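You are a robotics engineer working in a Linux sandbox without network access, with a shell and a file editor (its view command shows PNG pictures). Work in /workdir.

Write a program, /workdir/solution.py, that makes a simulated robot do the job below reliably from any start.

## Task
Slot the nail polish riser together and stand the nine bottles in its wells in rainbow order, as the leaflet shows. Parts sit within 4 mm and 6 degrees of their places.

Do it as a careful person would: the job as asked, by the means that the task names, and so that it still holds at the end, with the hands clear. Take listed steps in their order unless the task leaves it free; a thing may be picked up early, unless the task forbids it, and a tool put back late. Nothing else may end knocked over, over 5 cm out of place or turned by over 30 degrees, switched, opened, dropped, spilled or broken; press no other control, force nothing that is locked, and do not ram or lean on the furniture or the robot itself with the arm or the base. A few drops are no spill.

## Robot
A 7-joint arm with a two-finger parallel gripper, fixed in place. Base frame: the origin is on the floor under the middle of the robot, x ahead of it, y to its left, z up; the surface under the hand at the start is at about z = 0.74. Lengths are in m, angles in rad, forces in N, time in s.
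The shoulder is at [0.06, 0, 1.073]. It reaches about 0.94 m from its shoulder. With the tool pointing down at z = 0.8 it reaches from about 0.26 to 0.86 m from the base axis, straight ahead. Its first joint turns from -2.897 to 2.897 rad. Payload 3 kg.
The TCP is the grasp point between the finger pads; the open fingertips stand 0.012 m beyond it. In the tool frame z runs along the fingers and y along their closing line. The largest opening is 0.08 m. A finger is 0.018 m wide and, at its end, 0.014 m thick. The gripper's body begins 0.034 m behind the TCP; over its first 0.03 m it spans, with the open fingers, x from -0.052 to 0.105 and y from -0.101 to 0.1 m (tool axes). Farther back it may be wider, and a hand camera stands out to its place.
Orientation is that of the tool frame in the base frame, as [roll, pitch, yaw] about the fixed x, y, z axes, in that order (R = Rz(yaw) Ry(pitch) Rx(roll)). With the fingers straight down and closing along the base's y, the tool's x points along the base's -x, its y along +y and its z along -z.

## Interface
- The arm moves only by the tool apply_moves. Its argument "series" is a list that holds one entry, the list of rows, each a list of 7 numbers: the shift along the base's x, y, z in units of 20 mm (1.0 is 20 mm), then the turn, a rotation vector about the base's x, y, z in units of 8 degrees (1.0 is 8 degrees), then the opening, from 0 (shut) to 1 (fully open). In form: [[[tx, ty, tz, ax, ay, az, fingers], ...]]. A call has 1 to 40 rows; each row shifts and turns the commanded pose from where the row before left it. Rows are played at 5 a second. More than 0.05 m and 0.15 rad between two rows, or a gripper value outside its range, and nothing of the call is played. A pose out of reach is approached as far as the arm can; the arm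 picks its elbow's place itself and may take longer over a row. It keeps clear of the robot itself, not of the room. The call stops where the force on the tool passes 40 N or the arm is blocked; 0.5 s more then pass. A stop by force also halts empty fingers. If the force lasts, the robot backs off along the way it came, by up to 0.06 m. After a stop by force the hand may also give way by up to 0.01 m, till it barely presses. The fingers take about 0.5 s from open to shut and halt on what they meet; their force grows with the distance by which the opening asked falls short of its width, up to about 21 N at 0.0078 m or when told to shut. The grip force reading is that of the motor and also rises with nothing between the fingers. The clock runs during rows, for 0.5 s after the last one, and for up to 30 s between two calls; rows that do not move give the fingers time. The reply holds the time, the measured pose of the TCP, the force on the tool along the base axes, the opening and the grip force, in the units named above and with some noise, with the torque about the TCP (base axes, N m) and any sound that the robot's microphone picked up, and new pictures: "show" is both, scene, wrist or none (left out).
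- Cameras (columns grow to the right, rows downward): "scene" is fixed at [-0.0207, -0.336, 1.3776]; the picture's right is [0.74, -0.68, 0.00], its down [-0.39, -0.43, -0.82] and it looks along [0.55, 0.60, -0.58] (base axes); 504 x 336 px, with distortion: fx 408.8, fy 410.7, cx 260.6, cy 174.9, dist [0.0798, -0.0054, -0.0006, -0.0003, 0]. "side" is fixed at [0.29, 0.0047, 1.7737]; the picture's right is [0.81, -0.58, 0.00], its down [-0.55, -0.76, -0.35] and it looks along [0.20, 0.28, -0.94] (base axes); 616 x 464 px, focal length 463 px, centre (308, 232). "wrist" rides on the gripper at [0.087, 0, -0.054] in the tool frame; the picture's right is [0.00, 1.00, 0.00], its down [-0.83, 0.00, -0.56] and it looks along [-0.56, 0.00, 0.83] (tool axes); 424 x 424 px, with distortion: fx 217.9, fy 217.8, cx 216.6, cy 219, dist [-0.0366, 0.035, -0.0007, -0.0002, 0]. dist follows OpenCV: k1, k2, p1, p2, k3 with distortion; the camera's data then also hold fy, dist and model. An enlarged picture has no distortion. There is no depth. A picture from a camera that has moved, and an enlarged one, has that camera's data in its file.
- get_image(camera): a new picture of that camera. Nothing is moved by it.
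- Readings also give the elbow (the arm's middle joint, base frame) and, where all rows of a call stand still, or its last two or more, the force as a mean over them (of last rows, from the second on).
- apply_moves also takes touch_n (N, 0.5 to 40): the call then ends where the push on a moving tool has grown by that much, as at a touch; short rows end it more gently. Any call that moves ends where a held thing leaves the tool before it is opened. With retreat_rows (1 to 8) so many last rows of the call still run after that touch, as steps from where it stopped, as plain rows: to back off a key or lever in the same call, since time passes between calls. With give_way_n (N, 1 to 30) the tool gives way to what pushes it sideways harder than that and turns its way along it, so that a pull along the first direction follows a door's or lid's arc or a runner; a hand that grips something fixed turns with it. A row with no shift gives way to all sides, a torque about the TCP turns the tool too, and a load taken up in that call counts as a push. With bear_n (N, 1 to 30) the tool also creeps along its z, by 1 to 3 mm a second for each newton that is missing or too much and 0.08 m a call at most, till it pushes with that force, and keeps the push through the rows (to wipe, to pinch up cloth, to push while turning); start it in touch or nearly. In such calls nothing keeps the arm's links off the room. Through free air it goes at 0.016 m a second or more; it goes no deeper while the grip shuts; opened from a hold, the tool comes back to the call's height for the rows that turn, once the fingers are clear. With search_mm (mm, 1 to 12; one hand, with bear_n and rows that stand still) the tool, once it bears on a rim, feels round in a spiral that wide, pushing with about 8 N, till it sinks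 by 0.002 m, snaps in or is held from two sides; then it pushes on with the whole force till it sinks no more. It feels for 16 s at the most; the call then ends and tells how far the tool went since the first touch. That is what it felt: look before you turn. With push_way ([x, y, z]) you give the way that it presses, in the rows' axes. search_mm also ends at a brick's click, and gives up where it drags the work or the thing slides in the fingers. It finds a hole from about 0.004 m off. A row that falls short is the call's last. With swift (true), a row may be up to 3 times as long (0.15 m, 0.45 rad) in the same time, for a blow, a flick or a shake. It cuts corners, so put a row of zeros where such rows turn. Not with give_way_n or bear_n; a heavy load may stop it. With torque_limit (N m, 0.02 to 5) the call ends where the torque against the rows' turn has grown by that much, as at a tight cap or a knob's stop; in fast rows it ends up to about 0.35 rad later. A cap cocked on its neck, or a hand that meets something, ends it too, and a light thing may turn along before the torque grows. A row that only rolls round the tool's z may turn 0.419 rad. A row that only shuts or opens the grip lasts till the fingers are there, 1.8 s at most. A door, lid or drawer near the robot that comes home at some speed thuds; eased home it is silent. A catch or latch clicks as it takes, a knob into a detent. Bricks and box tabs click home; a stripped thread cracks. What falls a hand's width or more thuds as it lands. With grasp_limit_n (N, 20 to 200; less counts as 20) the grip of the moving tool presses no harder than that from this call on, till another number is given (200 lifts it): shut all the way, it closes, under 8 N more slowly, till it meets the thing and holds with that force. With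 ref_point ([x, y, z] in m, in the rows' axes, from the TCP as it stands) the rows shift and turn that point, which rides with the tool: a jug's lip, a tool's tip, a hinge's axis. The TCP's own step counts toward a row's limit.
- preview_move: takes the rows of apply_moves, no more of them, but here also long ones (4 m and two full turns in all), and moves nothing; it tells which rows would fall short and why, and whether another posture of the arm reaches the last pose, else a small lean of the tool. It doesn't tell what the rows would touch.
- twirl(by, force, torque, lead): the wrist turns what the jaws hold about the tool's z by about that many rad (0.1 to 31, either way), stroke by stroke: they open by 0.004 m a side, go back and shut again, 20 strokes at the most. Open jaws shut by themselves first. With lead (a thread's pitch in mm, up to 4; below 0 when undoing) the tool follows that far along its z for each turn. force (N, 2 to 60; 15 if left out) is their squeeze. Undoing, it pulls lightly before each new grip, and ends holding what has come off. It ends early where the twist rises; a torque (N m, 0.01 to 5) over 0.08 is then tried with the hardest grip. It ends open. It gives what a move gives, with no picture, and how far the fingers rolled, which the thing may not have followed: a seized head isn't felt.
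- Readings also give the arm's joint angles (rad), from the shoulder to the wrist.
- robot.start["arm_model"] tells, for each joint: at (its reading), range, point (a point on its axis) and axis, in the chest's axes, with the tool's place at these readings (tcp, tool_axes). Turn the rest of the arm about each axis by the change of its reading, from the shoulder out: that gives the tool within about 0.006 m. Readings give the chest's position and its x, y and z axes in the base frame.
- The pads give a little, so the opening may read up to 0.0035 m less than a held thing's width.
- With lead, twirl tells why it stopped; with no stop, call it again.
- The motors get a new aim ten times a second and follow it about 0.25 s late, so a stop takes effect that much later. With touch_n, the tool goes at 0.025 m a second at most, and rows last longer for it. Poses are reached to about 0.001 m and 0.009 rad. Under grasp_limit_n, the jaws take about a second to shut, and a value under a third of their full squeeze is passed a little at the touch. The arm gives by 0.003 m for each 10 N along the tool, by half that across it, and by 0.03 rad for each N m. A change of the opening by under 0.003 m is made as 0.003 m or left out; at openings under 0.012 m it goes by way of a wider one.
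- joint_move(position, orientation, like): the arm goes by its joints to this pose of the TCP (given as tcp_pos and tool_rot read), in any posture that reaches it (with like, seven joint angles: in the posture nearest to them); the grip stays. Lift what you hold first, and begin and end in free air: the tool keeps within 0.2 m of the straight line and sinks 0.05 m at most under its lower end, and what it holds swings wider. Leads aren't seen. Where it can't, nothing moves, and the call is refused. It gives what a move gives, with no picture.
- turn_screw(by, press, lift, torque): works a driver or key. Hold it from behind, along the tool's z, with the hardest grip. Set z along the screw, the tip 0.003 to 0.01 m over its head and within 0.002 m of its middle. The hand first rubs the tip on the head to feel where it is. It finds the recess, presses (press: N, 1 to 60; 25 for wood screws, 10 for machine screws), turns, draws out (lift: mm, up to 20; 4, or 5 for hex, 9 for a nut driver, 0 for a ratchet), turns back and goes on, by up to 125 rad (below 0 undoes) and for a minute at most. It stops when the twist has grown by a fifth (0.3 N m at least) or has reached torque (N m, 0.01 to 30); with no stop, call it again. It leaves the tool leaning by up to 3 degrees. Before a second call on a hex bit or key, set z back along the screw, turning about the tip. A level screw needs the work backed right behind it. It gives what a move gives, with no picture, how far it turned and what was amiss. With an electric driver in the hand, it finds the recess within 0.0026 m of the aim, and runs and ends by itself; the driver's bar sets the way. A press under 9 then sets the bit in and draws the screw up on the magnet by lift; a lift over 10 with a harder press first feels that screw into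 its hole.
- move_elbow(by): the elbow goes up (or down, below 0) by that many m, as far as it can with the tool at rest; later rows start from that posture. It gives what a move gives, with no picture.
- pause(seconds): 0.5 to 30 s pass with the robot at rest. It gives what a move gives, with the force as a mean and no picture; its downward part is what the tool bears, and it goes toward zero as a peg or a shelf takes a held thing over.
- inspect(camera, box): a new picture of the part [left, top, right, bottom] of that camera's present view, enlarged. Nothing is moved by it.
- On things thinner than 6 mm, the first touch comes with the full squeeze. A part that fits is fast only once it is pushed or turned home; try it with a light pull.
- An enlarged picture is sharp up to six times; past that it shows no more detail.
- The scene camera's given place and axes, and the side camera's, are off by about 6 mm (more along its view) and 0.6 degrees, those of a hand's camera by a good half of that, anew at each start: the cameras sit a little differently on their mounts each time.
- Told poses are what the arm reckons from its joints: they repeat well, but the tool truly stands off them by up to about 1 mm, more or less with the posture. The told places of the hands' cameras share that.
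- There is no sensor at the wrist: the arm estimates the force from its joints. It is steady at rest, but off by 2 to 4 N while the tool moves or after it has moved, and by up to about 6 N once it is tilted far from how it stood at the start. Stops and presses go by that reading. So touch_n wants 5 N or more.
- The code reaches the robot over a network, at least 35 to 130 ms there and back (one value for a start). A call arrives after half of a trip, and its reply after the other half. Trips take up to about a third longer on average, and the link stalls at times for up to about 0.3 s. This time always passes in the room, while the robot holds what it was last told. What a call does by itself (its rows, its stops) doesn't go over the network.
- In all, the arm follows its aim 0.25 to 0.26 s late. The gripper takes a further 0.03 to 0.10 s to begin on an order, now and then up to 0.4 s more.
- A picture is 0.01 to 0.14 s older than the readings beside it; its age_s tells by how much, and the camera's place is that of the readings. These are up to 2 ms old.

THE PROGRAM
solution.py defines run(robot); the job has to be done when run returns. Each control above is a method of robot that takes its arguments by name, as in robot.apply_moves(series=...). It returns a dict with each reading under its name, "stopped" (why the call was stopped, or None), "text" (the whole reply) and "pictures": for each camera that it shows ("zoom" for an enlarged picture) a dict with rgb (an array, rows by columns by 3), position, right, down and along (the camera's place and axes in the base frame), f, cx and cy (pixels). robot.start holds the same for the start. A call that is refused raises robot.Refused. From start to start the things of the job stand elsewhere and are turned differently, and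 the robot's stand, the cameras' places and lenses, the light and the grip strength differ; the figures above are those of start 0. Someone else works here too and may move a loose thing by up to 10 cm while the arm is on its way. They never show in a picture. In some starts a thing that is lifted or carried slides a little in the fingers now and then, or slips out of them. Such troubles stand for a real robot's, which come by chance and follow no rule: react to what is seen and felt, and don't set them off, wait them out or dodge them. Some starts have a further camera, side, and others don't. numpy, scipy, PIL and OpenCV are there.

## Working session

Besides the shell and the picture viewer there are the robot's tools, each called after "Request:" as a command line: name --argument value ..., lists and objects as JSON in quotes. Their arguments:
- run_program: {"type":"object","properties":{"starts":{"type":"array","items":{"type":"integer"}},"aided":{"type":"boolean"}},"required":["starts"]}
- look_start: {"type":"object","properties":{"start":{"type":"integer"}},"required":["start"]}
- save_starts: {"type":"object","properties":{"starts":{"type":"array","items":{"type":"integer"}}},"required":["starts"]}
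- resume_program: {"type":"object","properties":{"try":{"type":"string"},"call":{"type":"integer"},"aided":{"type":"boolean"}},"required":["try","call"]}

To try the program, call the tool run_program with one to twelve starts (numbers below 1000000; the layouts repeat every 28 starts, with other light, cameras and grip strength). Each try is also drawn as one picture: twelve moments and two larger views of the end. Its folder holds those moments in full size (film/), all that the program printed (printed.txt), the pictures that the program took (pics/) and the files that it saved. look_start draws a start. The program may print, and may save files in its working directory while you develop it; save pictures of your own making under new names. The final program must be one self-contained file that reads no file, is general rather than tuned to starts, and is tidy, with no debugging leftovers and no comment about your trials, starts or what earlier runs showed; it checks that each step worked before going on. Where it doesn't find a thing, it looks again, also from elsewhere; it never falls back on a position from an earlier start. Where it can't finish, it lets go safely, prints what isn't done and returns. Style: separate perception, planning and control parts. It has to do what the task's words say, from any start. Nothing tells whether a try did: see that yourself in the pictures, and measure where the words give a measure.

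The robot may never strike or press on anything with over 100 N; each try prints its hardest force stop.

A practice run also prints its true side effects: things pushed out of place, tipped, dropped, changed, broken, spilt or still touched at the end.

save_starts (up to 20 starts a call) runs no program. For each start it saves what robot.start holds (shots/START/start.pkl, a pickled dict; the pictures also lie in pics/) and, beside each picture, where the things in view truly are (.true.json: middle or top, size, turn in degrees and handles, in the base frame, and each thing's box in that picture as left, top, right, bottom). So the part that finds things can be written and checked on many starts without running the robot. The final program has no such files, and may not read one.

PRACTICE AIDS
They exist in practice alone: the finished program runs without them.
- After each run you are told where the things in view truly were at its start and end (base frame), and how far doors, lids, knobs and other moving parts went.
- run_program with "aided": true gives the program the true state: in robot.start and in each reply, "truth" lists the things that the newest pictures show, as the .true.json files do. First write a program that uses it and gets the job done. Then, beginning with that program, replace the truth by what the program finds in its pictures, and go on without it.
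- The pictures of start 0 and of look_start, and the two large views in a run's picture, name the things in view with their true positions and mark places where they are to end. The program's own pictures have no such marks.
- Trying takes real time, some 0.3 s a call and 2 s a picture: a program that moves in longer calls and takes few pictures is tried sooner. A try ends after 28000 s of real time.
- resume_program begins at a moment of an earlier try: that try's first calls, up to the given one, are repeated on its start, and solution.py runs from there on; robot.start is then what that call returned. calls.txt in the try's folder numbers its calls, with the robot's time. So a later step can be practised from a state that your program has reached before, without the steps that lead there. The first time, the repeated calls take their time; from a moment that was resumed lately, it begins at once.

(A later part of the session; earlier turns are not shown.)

```bash
cd /workdir; cat src/70_job.py src/60_control.py
```

```text
# ======================================================================================
# The job
# ======================================================================================

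class Setback(Exception):
    """A step didn't work out. The job takes a new look and goes on from what it finds."""


class Stuck(Exception):
    """The job can't go on."""


class Lookout:
    """Takes the hand to where it can see, and keeps the world model up to date."""

    def __init__(self, arm, world, planner):
        self.arm, self.world, self.planner = arm, world, planner

    def travel(self, end):
        path = self.planner.path(self.arm.aim, end, max(self.arm.width, self.arm.opening))
        trouble = self.arm.follow(path) if path else "there is no free way"
        if trouble:
            raise Setback(trouble)

    def look(self, zoom=1.0, toward=None):
        return self.arm.look(self.world.load, zoom, toward)

    def views_of(self, target, away, sides, zoom=1.0):
        """Views of a point from these (turn, pitch) sides in degrees, as far as the arm can get there."""
        views = []
        for turn, pitch in sides:
            pose = self.planner.viewpoint(self.arm.eye, target, away, yaw_of(target) + turn * DEG, pitch * DEG)
            if pose is not None:
                self.travel(pose)
                views.append(self.look(zoom))
        return views

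    def overview(self, turn=0, pitch=23):
        """Views that together cover the felt and the table round it."""
        targets = [moved(self.world.felt, (x, -0.12, FELT_Z - TABLE_Z)) for x in (-0.3, 0, 0.3)]
        if np.linalg.norm(targets[0] - self.arm.pose[:3, 3]) > np.linalg.norm(targets[-1] - self.arm.pose[:3, 3]):
            targets.reverse()
        return [view for target in targets for view in self.views_of(target, 0.46, [(turn, pitch)])]

    def survey(self):
        """Finds the felt and the base, calibrates the hand's camera on the base, then finds the other things."""
        world, camera = self.world, self.arm.camera
        for turn, pitch in ((0, 23), (60, 10), (-60, 10)):
            views = self.overview(turn, pitch)
            felt, score = find_felt(views) if views else (None, 0)
            if score > 0.3:
                world.set_felt(felt)
                camera.grey = felt_grey(views, felt)
                world.find_first_base(views)
            if not world.base.lost:
                break
        else:
            raise Stuck("the base is nowhere to be seen")
        close = self.views_of(world.base.middle, 0.34, ((-80, 6), (0, 26), (0, -6), (90, 17), (170, 11)), 1.8)
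        mount = calibrate(world.base, views + close, [])
        if mount is None:
            world.base.lost = True
            raise Setback("the views of the base don't agree")
        camera.mount = mount
        world.measure_riser(close, (5, 5, 4, 2, 2, 2))
        world.find_surroundings(views)
        world.find(views)
        bottles = [part.middle for part in world.loose() if part.shape is BOTTLE]
        if bottles:
            views += self.views_of(np.mean(bottles, 0), 0.36, ((90, 3), (0, 26)), 1.5)
            world.recheck(views)
            world.find(views)

    def search(self):
        """Looks for what is lost: first where it was, then all over the table and from other sides."""
        world = self.world
        for stage, (turn, pitch) in enumerate(((0, 15), (0, 23), (70, 10), (-70, 10))):
            last_seen = (world.missing() + [world.base])[0].middle * (1, 1, 0) + UP * (FELT_Z + 20 * MM)
            views = self.overview(turn, pitch) if stage else []
            views += self.views_of(last_seen, 0.36, ((turn + 45, pitch), (turn - 45, pitch)))
            if views:
                world.recheck(views)
                missing = world.missing()
                world.find(views, thorough=True)
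                for part in [part for part in missing if not part.lost and part is not world.base]:
                    self.confirm(part, views)
            if not world.missing():
                return

    def confirm(self, part, views):
        """Checks a part that has been found in a strange place in a closer view of its own."""
        if part.shape is not BOTTLE or tilt_of(part.pose) > 5 * DEG:
            close = self.views_of(part.middle, 0.26, ((0, 10),), 1.3)
            part.lost = self.world.measure(part, close, (3, 3, 3, 4, 4, 3)) is False
            self.world.measure(part, views + close, (1, 1, 1, 1, 1, 1))

    def inspect_riser(self):
        """Checks every part of the riser in new views from both sides of its front."""
        world = self.world
        front = wrapped(yaw_of(world.base.pose[:3, 1]) - yaw_of(world.base.middle)) / DEG
        views = self.views_of(world.base.middle + UP * 70 * MM, 0.33, ((front - 30, 15), (front + 30, 15)), 1.4)
        world.inspect(views)


class Handler:
    """Carries out moves, and checks each of their steps in a picture."""

    # Where a part is tried next (mm from where it seems to belong) after it has met the rim of its place.
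    TRIALS = ((0, 0), (0, 0), (0, -1.3), (0, 1.3), (1.3, 0), (-1.3, 0), (0, -2.5), (0, 2.5), (2.5, 0), (-2.5, 0))

    def __init__(self, arm, world, lookout):
        self.arm, self.world, self.lookout = arm, world, lookout

    def feel(self, *waypoints):
        if trouble := self.arm.feel(waypoints):
            raise Setback(trouble)

    def go(self, pose):
        if trouble := self.arm.follow([pose], 20 * MM):
            raise Setback(trouble)

    def rise(self, height):
        self.go(shifted(self.arm.aim, UP * height))

    def close_look(self, shape, pose):
        return self.lookout.look(1.5 if shape is BOTTLE else 1.0, moved(pose, shape.middle))

    def check_surroundings(self, view):
        known = self.world.loose()
        self.world.review(view)
        if gone := [part for part in known if part.lost]:
            raise Setback("%s is no longer where it was" % gone[0].name)

    def check_hold(self, view):
        if not self.world.measure_hold(view):
            raise Setback("%s isn't seen in the hand" % self.world.held.name)

    def locate(self, move, view, spread):
        """The pose at which the hand has the move's grip on its part, as this view shows the part."""
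        part = move.part
        if part.shape is BOTTLE and tilt_of(part.pose) < 3.5 * DEG:
            part.pose, spread = pose_of(part.middle - BOTTLE.middle), (*spread[:3], 0, 0, 0)
        if not self.world.measure(part, [view], spread):
            part.lost = True
            raise Setback("%s is no longer where it was" % part.name)
        shift, turn = mismatch(part.shape, part.pose, move.pick.part)
        if shift > 5 * MM or turn > 6 * DEG:
            raise Setback("%s lies a little differently" % part.name)
        return aligned(part.shape, part.pose, move.pick.part) @ move.grip.pose

    def pick(self, move):
        arm, part = self.arm, move.part
        arm.opening = move.pick.opening
        self.lookout.travel(shifted(move.pick.tool, UP * HOVER))
        view = self.lookout.look()
        tool = self.locate(move, view, (3, 3, 1, 1, 1, 2))
        self.check_surroundings(view)
        self.feel(shifted(tool, UP * 60 * MM), tool)
        tool = self.locate(move, self.close_look(part.shape, part.pose), (1.5, 1.5, 0.7, 0.7, 0.7, 1))
        if distance(tool, arm.pose) > 2 * MM:
            self.feel(tool)
        arm.set_fingers(0)
        if abs(arm.width - move.grip.width) > 4 * MM:
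            arm.set_fingers(move.pick.opening)
            part.lost = True
            raise Setback("the fingers didn't close on %s" % part.name)
        self.world.take(part, arm.pose, move.grip.pose)
        self.rise(25 * MM)

    def carry(self, move):
        """Takes the held part to above where it is to go. Returns whether it is still held as it was."""
        hold = self.world.hold
        self.lookout.travel(shifted(move.put.tool, UP * HOVER))
        view = self.lookout.look()
        self.check_hold(view)
        if not move.place:
            self.check_surroundings(view)
        elif self.measure_seat(move, view, (3, 3, 1, 0.5, 0.5, 1.5)) is None:
            self.world.base.lost = True
            raise Setback("the riser is no longer where it was")
        shift, turn = mismatch(move.part.shape, hold, self.world.hold)
        return shift < 25 * MM and turn < 6 * DEG

    def measure_seat(self, move, view, spread):
        """The pose that the move's part gets in its place, as this view shows the riser; None if it isn't there."""
        world, place = self.world, move.place
        if world.measure_riser([view], spread) is False:
            return None
        for _, carrier in world.carriers(place):
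            world.measure(carrier, [view], (0.5, 0.5, 0.3, 0.2, 0.4, 0.2))
        seat = aligned(place.shape, world.seat(place), move.put.part)
        if distance(seat, move.put.part) > 5 * MM:
            raise Setback("the riser stands a little differently")
        return seat

    def tool_for(self, pose, lift=0.0, offset=(0, 0)):
        """The hand's pose that has the held part at this pose, lifted and shifted along the part's own x and y."""
        return shifted(pose, UP * lift + pose[:3, :2] @ offset) @ inverse(self.world.hold)

    def put(self, move):
        """Puts the held part where it is to go. Returns whether the look from above leaves no doubt about it."""
        if move.place:
            self.insert(move)
        else:
            self.set_down(move)
        self.release(move)
        if move.place:
            shift, turn = mismatch(move.part.shape, move.part.pose, self.world.seat(move.place))
            return shift < 3 * MM and turn < 2 * DEG and move.part.shape is not PANEL
        return True

    def straighten(self, move):
        """Closes the fingers round a leaning panel where it ought to stand, which pushes it upright."""
        self.arm.opening = move.put.opening
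        self.lookout.travel(shifted(move.put.tool, UP * HOVER))
        self.feel(move.put.tool)
        self.arm.set_fingers(0)
        move.part.pose = move.put.part
        self.release(move)

    def press(self, seat, offset, force):
        """Pushes the held part toward its seat with up to this force. Returns how far its highest end stays out."""
        part = self.world.held
        trouble = self.arm.feel([self.tool_for(seat, -(force / 3 + 1) * MM, offset)], force, 3 * MM)
        if self.arm.width < 2 * MM:
            raise Setback(trouble)
        self.check_hold(self.close_look(part.shape, seat))
        return moved(aligned(part.shape, part.pose, seat) - seat, part.shape.corners)[:, 2].max()

    def insert(self, move):
        """Lowers the held part into its place; where it meets the rim, lifts it, looks again and tries anew."""
        world, part, depth, hold = self.world, move.part, move.place.depth, self.world.hold
        seat = aligned(part.shape, world.seat(move.place), move.put.part)
        self.feel(self.tool_for(seat, 55 * MM), self.tool_for(seat, depth + 12 * MM))
        for offset in np.array(self.TRIALS) * MM:
            view = self.close_look(part.shape, seat)
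            self.check_hold(view)
            if mismatch(part.shape, hold, world.hold)[1] > 8 * DEG:
                raise Setback("%s has swung in the fingers" % part.name)
            seat = self.measure_seat(move, view, (1, 1, 0.5, 0.2, 0.2, 0.4))
            if seat is None:
                raise Setback("the riser isn't seen well enough")
            self.go(self.tool_for(seat, depth + 5 * MM, offset))
            height = self.press(seat, offset, 7)
            if 3 * MM < height < depth - 1.5 * MM:
                height = self.press(seat, offset, 14)
            if height < depth / 2 and mismatch(part.shape, part.pose, seat)[0] < 6 * MM:
                if height < -1.2 * MM:      # the base has rocked under the push, and is let up gently
                    self.arm.follow([shifted(self.arm.aim, -UP * height)], 1 * MM)
                part.pose = seat
                return
            self.rise(depth + 9 * MM + seat[2, 3] - part.pose[2, 3])
        raise Setback("%s won't go into its place" % part.name)

    def set_down(self, move):
        self.feel(self.tool_for(move.put.part, 55 * MM), self.tool_for(move.put.part, 15 * MM))
        self.check_hold(self.close_look(move.part.shape, move.put.part))
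        self.arm.feel([self.tool_for(move.put.part, 6 * MM), self.tool_for(move.put.part, -5 * MM)], 6, 3 * MM)
        move.part.pose = self.arm.pose @ self.world.hold

    def release(self, move):
        world, part = self.world, move.part
        self.arm.set_fingers(move.put.opening)
        world.held = None
        self.rise(HOVER)
        view = self.lookout.look()
        if move.place:
            world.measure_riser([view], (1, 1, 0.5, 0.2, 0.2, 0.4))
        part.lost = not world.measure(part, [view], (0.7, 0.7, 0.5, 0.5, 0.7, 0.5) if move.place else (2, 2, 2, 1, 1, 2))
        world.note_places()
        if part.lost:
            raise Setback("%s didn't stay where it was put" % part.name)


class Job:
    """Works through the leaflet, one move at a time, from whatever state the pictures show."""

    PATIENCE = 28       # how many steps may follow one another without the riser growing

    def __init__(self, robot):
        self.robot = robot
        self.arm = Arm(robot)
        self.world = World(find_felt([View(robot.start["pictures"]["scene"])])[0])
        self.planner = Planner(Reach(robot.start), self.world)
        self.lookout = Lookout(self.arm, self.world, self.planner)
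        self.handler = Handler(self.arm, self.world, self.lookout)
        self.patience = self.PATIENCE
        self.surveyed = False
        self.sought = []        # what was still missing after the last search
        self.unsure = False     # whether something was amiss at the riser since it was last inspected
        self.move = None

    def search(self):
        missing = len(self.world.missing())
        self.unsure |= self.world.base.lost
        self.lookout.search()
        self.sought = self.world.missing()
        if len(self.sought) >= missing:
            self.patience -= self.PATIENCE // 4

    def step(self):
        """Does the next thing that is called for. Returns whether the job is seen to be done."""
        world, planner = self.world, self.planner
        if not self.surveyed:
            self.lookout.survey()
            self.surveyed = True
        elif world.base.lost or not set(world.missing()) <= set(self.sought):
            self.search()
        elif self.unsure or not planner.open_places():
            self.lookout.inspect_riser()
            self.unsure = False
            return not world.missing() and not planner.open_places()
        elif world.held:
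            if not planner.put_down(self.move):
                raise Stuck("there is no room to put %s down" % world.held.name)
            if self.handler.carry(self.move):
                self.unsure = not self.handler.put(self.move)
        elif move := planner.straightening():
            planner.tried.append((move.part.name, None))
            self.unsure = True
            self.handler.straighten(move)
        elif move := planner.next_move():
            planner.tried.append((move.part.name, move.grip))
            self.move = move
            self.handler.pick(move)
        else:
            self.search()
            raise Setback("the next part can't be seen or can't be got at")
        return False

    def recover(self):
        """After a setback: notes a part that has slipped out, lifts the hand clear, and gives up a move that keeps failing."""
        arm, world = self.arm, self.world
        if world.held and arm.width < self.move.grip.width - 5 * MM:
            world.held.pose, world.held.lost = arm.pose @ world.hold, True
            world.held = None
            arm.wait(2.0)
        if not all(self.planner.are_free([arm.aim], OPEN, 8 * MM)):
            arm.feel([shifted(arm.aim, UP * HOVER)], 20)
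        if world.held:
            self.unsure |= self.move.place is not None
            self.move.setbacks += 1
            if self.move.setbacks % 3 == 0:
                self.planner.put_away(self.move, away_from=world.held)

    def work(self):
        most = 0
        while self.patience > 0:
            try:
                if self.step():
                    return
            except (Setback, self.robot.Refused) as setback:
                print("Setback:", setback)
                self.recover()
            self.patience -= 1
            if len(self.world.seated) > most:
                most, self.patience = len(self.world.seated), self.PATIENCE
        raise Stuck("it isn't getting any further")

    def let_go(self):
        """Puts down what the hand still holds, on a free spot if there is one, and lifts the hand clear."""
        arm = self.arm
        with suppress(Setback, self.robot.Refused):
            if self.world.held and self.planner.put_away(self.move):
                self.handler.carry(self.move)
                self.handler.put(self.move)
        if self.world.held:
            arm.feel([shifted(arm.aim, UP * (TABLE_Z - arm.aim[2, 3]))], 7)
            arm.set_fingers(arm.width + 10 * MM)
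        arm.feel([shifted(arm.aim, UP * max(0, TABLE_Z + 0.25 - arm.aim[2, 3]))], 20)


def run(robot):
    job = Job(robot)
    try:
        job.work()
        print("The riser is built and the nine bottles stand in rainbow order.")
    except Stuck as reason:
        job.let_go()
        undone = [place.name for place in PLACES if job.world.base.lost or place not in job.world.seated]
        print("Stopped: %s. Not in place: %s." % (reason, ", ".join(undone)))


# ======================================================================================
# Control
# ======================================================================================

class Arm:
    """Moves the hand, works the fingers and takes pictures with the hand's camera."""

    def __init__(self, robot):
        self.robot = robot
        self.note(robot.start)
        self.aim, self.opening = self.pose, OPEN
        picture = robot.start["pictures"]["wrist"]
        self.camera = Camera()
        self.eye = inverse(self.pose) @ camera_pose(picture)
        self.frame_size = np.array(np.shape(picture["rgb"])[1::-1])
        self.lens = picture["f"], np.array([picture["cx"], picture["cy"]])

    def note(self, reply):
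        self.pose = pose_of(reply["tcp_pos"], Rotation.from_euler("xyz", reply["tool_rot"]).as_rotvec())
        self.width = reply["width"]

    def play(self, poses, **options):
        """Runs through these poses, one to a row. Returns why the arm stopped short, or None."""
        for first in range(0, len(poses), 40):
            rows = []
            for pose in poses[first:first + 40]:
                shift = (pose[:3, 3] - self.aim[:3, 3]) / (20 * MM)
                turn = turn_of(pose[:3, :3] @ self.aim[:3, :3].T) / (8 * DEG)
                rows.append([*map(float, shift), *map(float, turn), float(self.opening / OPEN)])
                self.aim = pose
            reply = self.robot.apply_moves(series=[rows], **options)
            self.note(reply)
            if reply["stopped"] or distance(self.pose, self.aim) > 6 * MM:
                self.aim = self.pose
                return reply["stopped"] or "the hand fell short"
        # The commanded pose is only known through the measured one, so the belief in it is eased toward that.
        self.aim = shifted(self.aim, 0.35 * (self.pose - self.aim)[:3, 3])
        return None

    def follow(self, waypoints, stride=40 * MM, **options):
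        """Goes through the waypoints in straight lines, with a short halt at each."""
        poses = [self.aim]
        for waypoint in waypoints:
            if not np.allclose(waypoint, poses[-1], atol=1e-5):
                poses += poses_between(poses[-1], waypoint, stride, 0.13) + [waypoint]
        return self.play(poses[1:], **options)

    def feel(self, waypoints, force=10, stride=10 * MM):
        """As `follow`, but slowly, and only till the hand meets this much resistance."""
        return self.follow(waypoints, stride, touch_n=force)

    def set_fingers(self, opening):
        self.opening = min(opening, OPEN)
        self.play([self.aim] * 3)

    def wait(self, seconds):
        self.note(self.robot.pause(seconds=seconds))

    def look(self, load, zoom=1.0, toward=None):
        """A view, enlarged about the point `toward` as far as the frame allows. `load(tool)` is what the hand holds."""
        f, middle = self.lens
        if toward is not None:
            local = moved(inverse(self.pose @ self.eye), toward)
            middle = middle + f * local[:2] / local[2]
        half = self.frame_size / 2 / zoom
        middle = np.clip(middle, half, self.frame_size - half)
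        corners = [float(value) for value in (*(middle - half), *(middle + half))]
        picture = self.robot.inspect(camera="wrist", box=corners)["pictures"]["zoom"]
        self.pose = camera_pose(picture) @ inverse(self.eye)
        return View(picture, self.camera, self.pose, self.width, load(self.pose))
```

```bash
cd /workdir; cat src/45_plan.py src/35_world.py
```

```text
HOVER = 80 * MM                     # the hand looks at a part, or at its place, from this far above it
CRUISE_Z = FELT_Z + BOTTLE_HEIGHT + 15 * MM    # fingers and load cross the table at this height at least
EYE = np.array([87, 0, -54]) * MM   # the camera's place on the hand
ROOMY = 12 * MM                     # more clearance than this is no better


class Space:
    """Tells how far the hand, the arm and a load stay from the given things and from the surroundings."""

    def __init__(self, world, things):
        self.world = world
        self.points = np.vstack([moved(thing.pose, thing.shape.skin) for thing in things] + [np.zeros((0, 3))])

    def near(self, point, radius):
        return self.points[(np.abs(self.points - point) < radius).all(1)]

    def hand(self, tool, opening):
        solids = hand_solids(round(opening / MM))
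        corners = moved(tool, np.vstack([solid.corners for solid in solids]))
        if room_at(corners, self.world.floor).min() < 0.9 * MM:
            return -1.0
        local = moved(inverse(tool), self.points)
        local = local[(np.abs(local[:, :2]) < 0.14).all(1) & (local[:, 2] < 0.045)]
        gaps = [solid.gap(local).min(initial=np.inf) for solid in solids]
        return min(*gaps, room_at(corners, [self.world.leaflet]).min() - 8 * MM)

    def forearm(self, joints):
        along = np.linspace(joints[3], joints[4], 6)
        gaps = [np.linalg.norm(self.near(point, 0.1) - point, axis=1).min(initial=np.inf) for point in along]
        return min(*gaps, room_at(along, self.world.floor + [self.world.leaflet]).min()) - 75 * MM

    def sight(self, tool, target):
        """How far the line from the hand's camera to just short of the target passes from everything."""
        eye = moved(tool, EYE)
        line = eye + np.outer(np.linspace(0.1, 0.7, 9), target - eye)
        return np.linalg.norm(self.near(line[4], 0.08)[:, None] - line, axis=-1).min(initial=np.inf)

    def load(self, part):
        return min(room_at(self.near(part.middle, part.shape.radius + 30 * MM), [part]).min(initial=np.inf),
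                   room_at(moved(part.pose, part.shape.corners), [self.world.leaflet]).min())


@dataclass(eq=False)
class Grip:
    """A way to hold a part: the hand's pose in the part's frame, the width between the pads, and a cost."""
    pose: np.ndarray
    width: float
    cost: float


def tip_grip(edge, heading, pitch, width, cost):
    """A slanted grip with the fingertips' lower edge at this point; in mm and degrees."""
    pose = tool_pose((0, 0, 0), heading * DEG, pitch * DEG)
    return Grip(shifted(pose, (np.array(edge) - pose[:3, :3] @ (-9, 0, 12)) * MM), width * MM, cost)


def panel_grips():
    """By the faces of the high end; or, lying flat, by the sides of the highest tab."""
    standing = [Grip(tool_pose((0, y * MM, z * MM), heading * DEG, pitch * DEG), 8 * MM, cost + abs(pitch) / 30)
                for y, z, heading, cost in ((36, 74, 90, 0), (50, 78, 90, 0.5), (36, 74, -90, 2))
                for pitch in (0, -15, 15, -30, 30)]
    return standing + [tip_grip((side * depth, 50, z), heading, pitch, 16, 5 - depth)
                       for side, heading in ((-1, 180), (1, 0)) for depth in (2.8, 1.5, 0.2)
                       for pitch, z in ((-45, 92.5), (-55, 95.5), (-62, 98.7), (-90, 103.5))]


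def shelf_grips():
    """Across its width from above; by the web between two wells when it is far off; or by an end, to turn it over."""
    level = [Grip(tool_pose((x * MM, 0, BOARD + abs(pitch) / 15 * MM), 0, pitch * DEG), 46 * MM, (x / 45) ** 2 + abs(pitch) / 30)
             for x in (0, -20, 20, -40, 40, -60, 60, -85, 85) for pitch in (0, -12, 12, -24, 24, -36, 36)]
    by_web = [tip_grip((x, y, 8.5), 90, pitch, 31, 5) for x in (-30, 30) for y, pitch in ((3.6, 32), (1.3, 40), (-0.8, 48))]
    by_end = [tip_grip((96, 0, z), heading, pitch, 46, 7) for z, heading, pitch in ((2.5, 0, 45), (13.5, 180, -135))]
    on_edge = [Grip(pose_of(UP * BOARD / 2, (side * np.pi / 2, 0, 0)) @ tip_grip((96, 0, 0), 0, 45, 0, 0).pose, BOARD, 7)
               for side in (-1, 1)]
    return level + by_web + by_end + on_edge


def bottle_grips():
    """By the cap, from above or at a slant that lets it be picked up lying and put down standing; or by the body."""
    steep = [Grip(tool_pose((0, 0, 68 * MM), 0, pitch * DEG), 17.5 * MM, abs(pitch) / 30) for pitch in (0, -10, 10, -22, 22)]
    slanted = [Grip(tool_pose((np.sign(pitch) * 3 * MM, 0, 65 * MM), 0, pitch * DEG), 17.5 * MM, 1)
               for pitch in (-35, 35, -42, 42, -50, 50, -58, 58, -66, 66)]
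    return steep + slanted + [Grip(tool_pose((0, 0, 22 * MM), 0, pitch * DEG), 30 * MM, 3) for pitch in (-90, 90)]


GRIPS = {PANEL: panel_grips(), SHELF: shelf_grips(), BOTTLE: bottle_grips()}
# The ways to set a part down: as it goes into the riser, and in between when it has to be turned for that.
UPRIGHT = {shape: [flat_pose(0, 0, 0, yaw * DEG) for yaw in range(0, turn, 45)]
           for shape, turn in ((PANEL, 360), (SHELF, 180), (BOTTLE, 45))}
SIDEWAYS = {shape: [flat_pose(0, 0, 0, yaw * DEG) @ resting(shape, 0, side) for yaw in range(0, 360, 45) for side in sides]
            for shape, sides in ((PANEL, (-90, 90)), (SHELF, (90,)), (BOTTLE, (90,)))}


@dataclass
class Stance:
    """The hand at a part: the part's pose, the hand's pose, how far the fingers open there, and a cost."""
    part: np.ndarray
    tool: np.ndarray
    opening: float
    cost: float


def spun(shape, poses):
    """The (cost, pose) pairs with all their twins; a twin costs the more, the farther it is turned."""
    turning = 0.3 * (shape is BOTTLE)
    return [(cost + turning * (1 - twin[0, 0]), pose @ twin) for cost, pose in poses for twin in twins(shape)]


def best_stance(reach, space, shape, poses, grip, margins):
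    """Of the part's (cost, pose) pairs, the one at which the hand has this grip most easily; None if it can't."""
    options = []
    for cost, pose in spun(shape, poses):
        tool = pose @ grip.pose
        lean = np.arccos(np.clip(-tool[2, 2], -1, 1))
        if lean < 68 * DEG and abs(tool[2, 1]) < 0.2:
            options.append((cost + lean / (60 * DEG) + 5 * abs(tool[2, 1]), pose, tool))
    if not options:
        return None
    spare, joints = reach.solve([shifted(tool, UP * lift) for lift in (0, HOVER) for _, _, tool in options])
    spare = spare.reshape(2, -1).min(0)
    costs = np.array([option[0] for option in options]) + 2 * ramp(spare, 0.25, 0)
    best = None
    for i in [i for i in np.argsort(costs) if spare[i] > 0][:60]:
        if best and costs[i] >= best.cost:
            break
        _, pose, tool = options[i]
        rooms = [min(space.hand(tool, grip.width + 2 * margin), margin + 4 * MM) for margin in margins]
        opening = grip.width + 2 * margins[np.argmax(rooms)]
        room = min(max(rooms), space.forearm(joints[i]))
        if room > 1.5 * MM:
            room = min(room, *(space.hand(shifted(tool, UP * lift), opening) for lift in (15 * MM, 35 * MM, 60 * MM)))
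        cost = costs[i] + 3 * ramp(room, min(ROOMY, max(margins) + 4 * MM), 0) ** 2
        cost += 2 * ramp(space.sight(tool, moved(pose, shape.middle)), 14 * MM, 4 * MM)
        if room > 1.5 * MM and (best is None or cost < best.cost):
            best = Stance(pose, tool, opening, cost)
    return best


def pick_stance(reach, space, part, grip):
    pose = part.pose
    if part.shape is BOTTLE:
        heading = yaw_of(pose[:3, 2] if tilt_of(pose) > 5 * DEG else pose[:3, 3])
        pose = aligned(BOTTLE, pose, flat_pose(0, 0, 0, heading))
    return best_stance(reach, space, part.shape, [(0, pose)], grip, np.array([8, 6, 4, 2.5]) * MM)


def put_stance(reach, space, shape, goals, grip):
    return best_stance(reach, space, shape, goals, grip, [4 * MM])


@dataclass
class Move:
    """A part's way, in one grip, from where it is to its place or else to a free spot."""
    part: Thing
    grip: Grip
    pick: Stance
    put: Stance
    cost: float
    place: Place = None
    setbacks: int = 0


def plan_move(reach, part, goals, space, tried=()):
    """The easiest move of the part to one of the (cost, pose) goals, or None."""
    lifted = [space.load(part.at(shifted(part.pose, UP * lift))) for lift in (0, 10 * MM, 25 * MM, 50 * MM)]
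    if min(lifted) < min(lifted[0], 0) - 2.5 * MM:
        return None
    best = None
    costs = {grip: grip.cost + 0.3 * tried.count((part.name, grip)) ** 2 for grip in GRIPS[part.shape]}
    for grip, cost in sorted(costs.items(), key=lambda entry: entry[1]):
        limit = best.cost if best else np.inf
        pick = pick_stance(reach, space, part, grip) if cost < limit else None
        put = put_stance(reach, space, part.shape, goals, grip) if pick and cost + pick.cost < limit else None
        if put and cost + pick.cost + put.cost < limit:
            best = Move(part, grip, pick, put, cost + pick.cost + put.cost)
    return best


def free_spots(world, part, rests=UPRIGHT, away_from=None):
    """(cost, pose) pairs at which the part can be set down on the felt or the table, well clear of all else."""
    grid = Grid(world.felt, (-0.44, 0.44), (-0.34, 0.14), 20 * MM)
    spots = grid.points(0).reshape(-1, 3)
    radii = np.linalg.norm(spots[:, :2], axis=1)
    spots = spots[(radii > 0.38) & (radii < 0.74)]
    if away_from is not None:
        spots = spots[np.linalg.norm((spots - away_from.middle)[:, :2], axis=1) > 0.17]
    places = []
    for rest in rests[part.shape]:
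        turned = flat_pose(0, 0, 0, yaw_of(world.felt[:3, 0])) @ rest
        outline = spots[:, None] + moved(turned, part.shape.skin[::len(part.shape.skin) // 40]) * (1, 1, 0)
        inset = world.felt_inset(outline)
        on_felt, on_table = inset.min(1) > 12 * MM, inset.max(1) < -12 * MM
        room = room_at(outline + UP * (FELT_Z + 8 * MM), world.things(without=[part])).min(1)
        room = np.minimum(room, room_at(outline + UP * (FELT_Z + 8 * MM), [world.base]).min(1) - 35 * MM)
        room = np.minimum(room, moved(inverse(world.felt), outline)[..., 1].min(1) - TABLE_Y[0])
        for i in np.flatnonzero((on_felt | on_table) & (room > 30 * MM)):
            pose = shifted(turned, spots[i] + UP * (FELT_Z if on_felt[i] else TABLE_Z))
            places.append((2 * ramp(room[i], 0.09, 0.03) + 2 * distance(pose, part.pose) + 0.3 * on_table[i], pose))
    chosen = []
    for cost, pose in sorted(places, key=lambda place: place[0]):
        if all(distance(pose, other) > 70 * MM or not np.allclose(pose[:3, :3], other[:3, :3]) for _, other in chosen):
            chosen.append((cost, pose))
            if len(chosen) == 12 + 3 * len(rests[part.shape]):
                break
    return chosen


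def poses_between(a, b, stride, swing):
    """Poses from after `a` to `b`, at most `stride` and about `swing` apart, turning within the wrist's range."""
    start, end = tool_angles(a), tool_angles(b)
    count = int(max(1, np.ceil(distance(a, b) / stride), np.ceil(np.abs(end - start).sum() / swing)))
    return [tool_pose(a[:3, 3] + t * (b[:3, 3] - a[:3, 3]), *(start + t * (end - start)))
            for t in np.arange(1, count + 1) / count]


class Planner:
    """Chooses what to move next and by which way, from what the world model holds."""

    def __init__(self, reach, world):
        self.reach, self.world = reach, world
        self.tried = []     # the (part name, grip) pairs used so far; the same again costs more

    def space(self, *without):
        return Space(self.world, self.world.things(without=without))

    def open_places(self):
        """The empty places of the leaflet's first step that isn't done."""
        for step in (PLACES[:2], PLACES[2:3], PLACES[3:4], PLACES[4:5], PLACES[5:8], PLACES[8:11], PLACES[11:]):
            if places := [place for place in step if place not in self.world.seated]:
                return places
        return []

    def next_move(self):
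        """The next move of the job, a move that makes it possible, or None."""
        tasks = [(part, place) for place in self.open_places() for part in self.world.loose() if place.takes(part)]
        move = None if self.world.seated else self.out_of_the_way()
        if move is None:
            moves = filter(None, (self.into_place(part, place, self.space(part)) for part, place in tasks))
            move = min(moves, key=lambda move: move.cost + 30 * self.overhang(move.place), default=None)
        for part, place in tasks:
            move = move or self.regrip(part, place, self.space(part)) or self.unblock(part, place)
        return move

    def overhang(self, place):
        """How far out on the raised side this place is, where the base lies across the felt's edge and can rock."""
        base = self.world.base
        inset = self.world.felt_inset(moved(base.pose @ place.pose, place.shape.middle))
        return max(0, inset if tilt_of(base.pose) > 1.5 * DEG else -inset)

    def straightening(self):
        """A move that sets a leaning panel upright in its slot before the first shelf goes on, or None."""
        world = self.world
        for place, panel in world.seated.items() if len(world.seated) == 2 else ():
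            seat = world.seat(place)
            if mismatch(PANEL, panel.pose, seat)[1] > 2.2 * DEG and self.tried.count((panel.name, None)) < 3:
                for grip in GRIPS[PANEL]:
                    if stance := best_stance(self.reach, self.space(panel), PANEL, [(0, seat)], grip, [14 * MM]):
                        return Move(panel, grip, stance, stance, stance.cost, place)
        return None

    def seat_for(self, part, place):
        """The place's seat as a list of goals, which is empty while a loose part lies in the way."""
        seat = self.world.seat(place)
        in_the_way = [other for other in self.world.loose() if other is not part
                      and any(gap_between(part.at(shifted(seat, UP * lift)), other) < 0 for lift in (0, 40 * MM))]
        return [] if in_the_way else [(0, seat)]

    def into_place(self, part, place, space):
        move = plan_move(self.reach, part, self.seat_for(part, place), space, self.tried)
        if move:
            move.place = place
        return move

    def set_aside(self, part, space, away_from=None):
        return plan_move(self.reach, part, free_spots(self.world, part, away_from=away_from), space, self.tried)

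    def regrip(self, part, place, space):
        """A move to a free spot from which the part can go on; it may have to be laid another way first."""
        onward = self.space(part)
        spots = [spot for spot in free_spots(self.world, part) if self.into_place(part.at(spot[1]), place, onward)]
        move = plan_move(self.reach, part, spots, space, self.tried)
        if move is None and tilt_of(part.pose) > 20 * DEG:
            turned = [spot for spot in free_spots(self.world, part, SIDEWAYS)
                      if plan_move(self.reach, part.at(spot[1]), spots[:4], onward)]
            move = plan_move(self.reach, part, turned, space, self.tried)
< truncated lines 288-362 >
...nce(start, end) > 30 * MM else 0
        middle = (start[:3, 3] + end[:3, 3]) / 2
        detour = tool_pose((*unit(middle[:2]) * 0.52, 0), (tool_angles(start)[0] + tool_angles(end)[0]) / 2)
        for corners in ([start, end], [start, detour, end]):
            for height in np.arange(max(start[2, 3], end[2, 3], lowest), 1.25, 15 * MM):
                level = [shifted(pose, UP * (height - pose[2, 3])) for pose in corners]
                poses = [pose for a, b in zip(level, level[1:]) for pose in poses_between(a, b, 30 * MM, 0.2)]
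                if all(self.are_free(poses, opening, 8 * MM)):
                    return level + [end]
        return None

    def viewpoint(self, eye, target, away, heading, pitch):
        """A pose of the hand near this heading and pitch with `target` this far ahead of its camera, or None."""
        options = sorted(itertools.product((0, -30, 30, -60, 60), (0, -10, 10, -20, 20, -32, 32)),
                         key=lambda change: abs(change[0]) / 2 + abs(change[1]))
        poses = [tool_pose((0, 0, 0), heading + turn * DEG, pitch + lean * DEG) for turn, lean in options]
        poses = [shifted(pose, target - moved(pose @ eye, UP * away)) for pose in poses]
        poses = [pose for pose, spare in zip(poses, self.reach.solve(poses)[0]) if spare > 0.05 and pose[2, 3] > TABLE_Z + 0.17]
        return next(itertools.compress(poses, self.are_free(poses, OPEN, 30 * MM)), None) if poses else None


@dataclass(eq=False)
class Place:
    """Where a part belongs, in the frame of the riser's base, how deep it goes in, and the places that it rests on."""
    name: str
    shape: Shape
    pose: np.ndarray
    depth: float
    rests_on: tuple = ()

    def takes(self, part):
        return part.shape is self.shape and (self.shape is not BOTTLE or part.name == self.name)


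def leaflet_places():
    """The places in the leaflet's order: panels, shelves, then the bottles row by row from the top."""
    floor = BOARD - SLOT_DEPTH
    panels = tuple(Place(side + " panel", PANEL, pose_of((x, 0, floor)), SLOT_DEPTH)
                   for side, x in (("left", -SLOT_X), ("right", SLOT_X)))
    shelves = [Place(level + " shelf", SHELF, pose_of((0, y, floor + z)), TAB_HEIGHT, panels)
               for level, y, z in zip(("bottom", "middle", "top"), STEP_Y, TREAD_Z)]
    bottles = [Place(colour, BOTTLE, shelf.pose @ pose_of((x, 0, BOARD - WELL_DEPTH)), WELL_DEPTH, (shelf,))
               for row, shelf in zip(RAINBOW, reversed(shelves)) for colour, x in zip(row, WELL_X)]
    return [*panels, *shelves, *bottles]


PLACES = leaflet_places()


class World:
    """What is believed about the table and everything on it, and how pictures keep that up to date."""

    def __init__(self, felt):
        self.set_felt(felt)
        self.base = Thing("base", BASE, felt, lost=True)
        self.parts = [Thing("panel %d" % i, PANEL, felt, lost=True) for i in (1, 2)]
        self.parts += [Thing("shelf %d" % i, SHELF, felt, lost=True) for i in (1, 2, 3)]
        self.parts += [Thing(colour, BOTTLE, felt, lost=True) for colour in COLOURS]
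        self.clutter = {}
        self.seated = {}                       # the part in each place of the riser that is filled
        self.held, self.hold = None, None      # the part in the hand, and its pose in the tool frame

    def set_felt(self, felt):
        """Sets the felt's pose, and with it the floor of the work and the leaflet that leans behind it."""
        self.felt = felt
        self.floor = [Thing("felt", FELT, felt), Thing("table", Shape([box((-2e3, 2e3), (-2e3, 2e3), (-99, 0), 2e3)]), felt)]
        self.leaflet = Thing("leaflet", Shape([box((-450, 450), (0, 200), (0, 330), 500)]),
                             felt @ pose_of((0, FELT_HALF[1] + 10 * MM, 0), (-25 * DEG, 0, 0)))

    def things(self, without=()):
        """Everything on the table whose place is known, but for what the hand holds."""
        return [thing for thing in [self.base] + self.parts + list(self.clutter.values())
                if not thing.lost and thing is not self.held and thing not in without]

    def load(self, tool):
        """The held part as it is with the hand at this pose, or None."""
        return self.held and self.held.at(tool @ self.hold)

    def missing(self):
        return [thing for thing in [self.base] + self.parts if thing.lost]

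    def felt_inset(self, points):
        """How far inside the felt's edge these points lie."""
        return (FELT_HALF - np.abs(moved(inverse(self.felt), points)[..., :2])).min(-1)

    def riser(self):
        """The base and the parts that sit in their places on it, in the leaflet's order."""
        return [self.base] + [self.seated[place] for place in PLACES if place in self.seated]

    def loose(self):
        riser = self.riser()
        return [part for part in self.things(without=riser) if part in self.parts]

    def carriers(self, place):
        """The (place, part) pairs that a part rests on in this place."""
        return [(other, self.seated[other]) for other in place.rests_on if other in self.seated]

    def bears(self, place):
        """Whether another part rests on the one in this place."""
        return any(place in other.rests_on for other in self.seated)

    def seat(self, place):
        """The pose that a part gets in this place, going by the parts that carry it."""
        nominal = self.base.pose @ place.pose
        seats = [aligned(part.shape, part.pose, nominal) @ inverse(other.pose) for other, part in self.carriers(place)]
        if len(seats) != 2:
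            return seats[0] @ place.pose if seats else nominal
        left, right = (moved(seat @ place.pose, (x, 0, TAB_HEIGHT / 2)) for seat, x in zip(seats, (-SLOT_X, SLOT_X)))
        across, up = unit(right - left), nominal[:3, 2]
        return frame_of((left + right) / 2 - up * TAB_HEIGHT / 2, across, np.cross(up, across), up)

    def note_places(self):
        """Notes which parts sit in their places. A part that bears another one can't have left its place."""
        for place in [place for place in PLACES if not self.bears(place)]:
            self.seated.pop(place, None)
            seat = self.seat(place)
            for part in self.things() if len(self.carriers(place)) == len(place.rests_on) else ():
                if place.takes(part) and distance(part.pose, seat) < 4.5 * MM:
                    if mismatch(part.shape, part.pose, seat)[1] < 7 * DEG:
                        self.seated[place] = part

    def take(self, part, tool, grip):
        """Notes that the hand has closed on a part, which the pads centre between them."""
        self.held, self.hold = part, inverse(grip)
        self.hold[[0, 2], 3] = (inverse(tool) @ aligned(part.shape, part.pose, tool @ self.hold))[[0, 2], 3]

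    def measure(self, part, views, spread, doubt=0.05):
        """Fits a part near where it is believed to be. Returns whether it is there; None if it is out of sight."""
        others = self.things(without=[part])
        result = refit(part, views, others, spread)
        if result.count < 25:
            return None
        there = result.match > part.shape.match - doubt
        if there and part.shape is BOTTLE:
            there = bottle_colours(part.at(result.pose), views, others)[0] > 0.2
        if there:
            part.pose = result.pose
        return bool(there)

    def measure_hold(self, view):
        """Fits the held part in the hand, where it may have slid or swung. Returns whether it is there."""
        def attempt(slide, spread):
            guess = self.load(shifted(view.tool, -UP * slide * MM))
            return fit(guess, [view], self.things(), spread, view.tool, held=True)

        self.held.pose = view.tool @ self.hold
        best = attempt(0, (1.5, 0.4, 1, 0.5, 1.5, 0.5))
        if best.count < 50:
            return True                     # mostly hidden; the fingers' width tells that it is there
        results = []
        if best.match < 0.8:
            results += [attempt(slide, (4, 0.5, 4, 0.7, 6, 0.7)) for slide in (0, 7, 14, 21)]
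        if max(result.match for result in [best] + results) < 0.7:
            results.append(attempt(8, (12, 1, 12, 2, 25, 2)))
        best = max([best] + [result for result in results if result.count > 50 and result.match > best.match + 0.05],
                   key=lambda result: result.match)
        # A bottle's cap is centred better by the pads than by a picture, which only tells whether it has slid.
        change = np.linalg.norm(moved(best.pose - self.held.pose, self.held.shape.corners), axis=1).max()
        if best.match > 0.6 and (self.held.shape is not BOTTLE or change > 2.5 * MM):
            self.held.pose, self.hold = best.pose, inverse(view.tool) @ best.pose
        return best.match > 0.6

    def measure_riser(self, views, spread):
        """As `measure`, for the base and everything that sits on it, as one."""
        members = self.riser()
        riser = joined("riser", members)
        result = refit(riser, views, self.things(without=members), spread)
        if result.count < 25:
            return None
        there = result.match > riser.shape.match
        if not there:
            result = refit(self.base, views, self.things(), spread)
            there = result.match > BASE.match and result.count > 40
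        if there:
            self.carry_along(members, result.pose)
        return bool(there)

    @staticmethod
    def carry_along(members, pose):
        change = pose @ inverse(members[0].pose)
        for member in members:
            member.pose = change @ member.pose

    def review(self, view):
        """Marks as lost every loose part that this view ought to show well, and doesn't."""
        for part in self.loose():
            outline = Outline(view, part, self.things(without=[part]))
            if len(outline) > 0.5 * outline.possible and outline.scale.mean() > 0.6 / MM:
                pose = part.pose
                part.lost = self.measure(part, [view], (1.5, 1.5, 1, 0.5, 0.5, 0.5)) is False
                if distance(part.pose, pose) < 4 * MM:
                    part.pose = pose        # one look from the side tells less than the looks that found it

    def recheck(self, views):
        """Measures the parts anew in these views, and marks as lost those that are no longer there."""
        if not self.base.lost and self.measure_riser(views, (4, 4, 1, 1, 1, 2)) is False:
            self.base.lost = True
        for part in self.loose():
            part.lost = self.measure(part, views, (3, 3, 2, 2, 2, 2)) is False
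        for place in reversed(PLACES if not self.base.lost else []):
            if place in self.seated and not self.bears(place):
                if self.measure(self.seated[place], views, (1, 1, 1, 1, 1, 1), doubt=0.1) is False:
                    self.seated.pop(place).lost = True
        self.note_places()

    def inspect(self, views):
        """As `recheck`, in views of the riser. Until a shelf ties them, its base may rock and its panels may lean."""
        for member in self.riser() if len(self.seated) <= 2 else ():
            self.measure(member, views, (3, 3, 3, 3, 3, 3))
        self.recheck(views)

    def find_base(self, views):
        """Looks for the bare base anywhere; or, with what was fitted to it, round about where it was."""
        members = self.riser()
        others = self.things(without=members)
        if not self.seated:
            poses = [aligned(BASE, pose, flat_pose(0, 0, 0, yaw_of(pose[:3, 3]) - np.pi / 2))
                     for pose in find_parts(BASE, views, self.felt, others, 1)]
        else:
            empty = [member for member in members if member.shape is not BOTTLE]
            risers = [joined("riser", things) for things in {tuple(members), tuple(empty)}]
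            fits = [fit(riser.at(shifted(riser.pose, (*shift, 0))), views[-2:], others, (14, 14, 2, 1, 1, 8))
                    for riser in risers for shift in itertools.product(np.arange(-90, 91, 45) * MM, repeat=2)]
            fits = [result for result in fits if result.match > 0.6 and result.count > 100]
            poses = [max(fits, key=lambda result: result.match).pose] if fits else []
        for pose in poses:
            self.carry_along(members, pose)
            self.base.lost = False

    def find_first_base(self, views):
        """Looks for the base in one view at a time, as views don't agree before their camera is calibrated."""
        for view in views:
            if self.base.lost:
                self.find_base([view])

    def find_surroundings(self, views):
        self.set_felt(fit(self.floor[0], views, [self.base], (8, 8, 0, 0, 0, 1.2)).pose)
        if cloth := find_cloth(views, self.felt):
            self.clutter["cloth"] = cloth

    def find_in_places(self, views):
        """Looks for lost parts that have dropped into a place of the riser or onto its rim."""
        for place, rim in itertools.product(PLACES, (False, True)):
            carriers = self.carriers(place)
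            others = self.things(without=[self.base] + [carrier for _, carrier in carriers])
            for part in self.missing() if carriers or place.shape is PANEL else ():
                guess = part.at(shifted(self.seat(place), UP * place.depth * rim))
                if part.shape is place.shape and not overlaps(guess, others):
                    if self.measure(guess, views, (2, 2, 3, 3, 3, 2), doubt=0) and not overlaps(guess, others):
                        part.pose, part.lost = guess.pose, False
                        others.append(part)
                        self.note_places()

    def find(self, views, thorough=False):
        """Looks for the lost things in these views; if `thorough`, also for fallen ones and on top of the riser."""
        if self.base.lost:
            self.find_base(views)
        if thorough and not self.base.lost:
            self.find_in_places(views)
        levels = [FELT_Z - 2 * MM] + [FELT_Z + z for z in (BOARD, *(TREAD_Z + 22 * MM)) if thorough]
        for odd, shape in itertools.product((False, True)[:1 + thorough], (SHELF, PANEL)):
            wanted = [part for part in self.missing() if part.shape is shape]
            others = self.things(without=self.clutter.values())
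            poses = find_parts(shape, views, self.felt, others, len(wanted), levels[:3] if odd else levels, odd) if wanted else []
            for part, pose in zip(wanted, poses):
                part.pose, part.lost = pose, False
            if shape is PANEL and len(poses) == 2 and (holder := holder_under(poses)) is not None:
                self.clutter["holder"] = Thing("holder", HOLDER, holder)
        for bottle in self.missing():
            pose = find_bottle(bottle.name, views, self.felt, self.things(), levels) if bottle.shape is BOTTLE else None
            if pose is not None:
                bottle.pose, bottle.lost = pose, False
        self.note_places()
```

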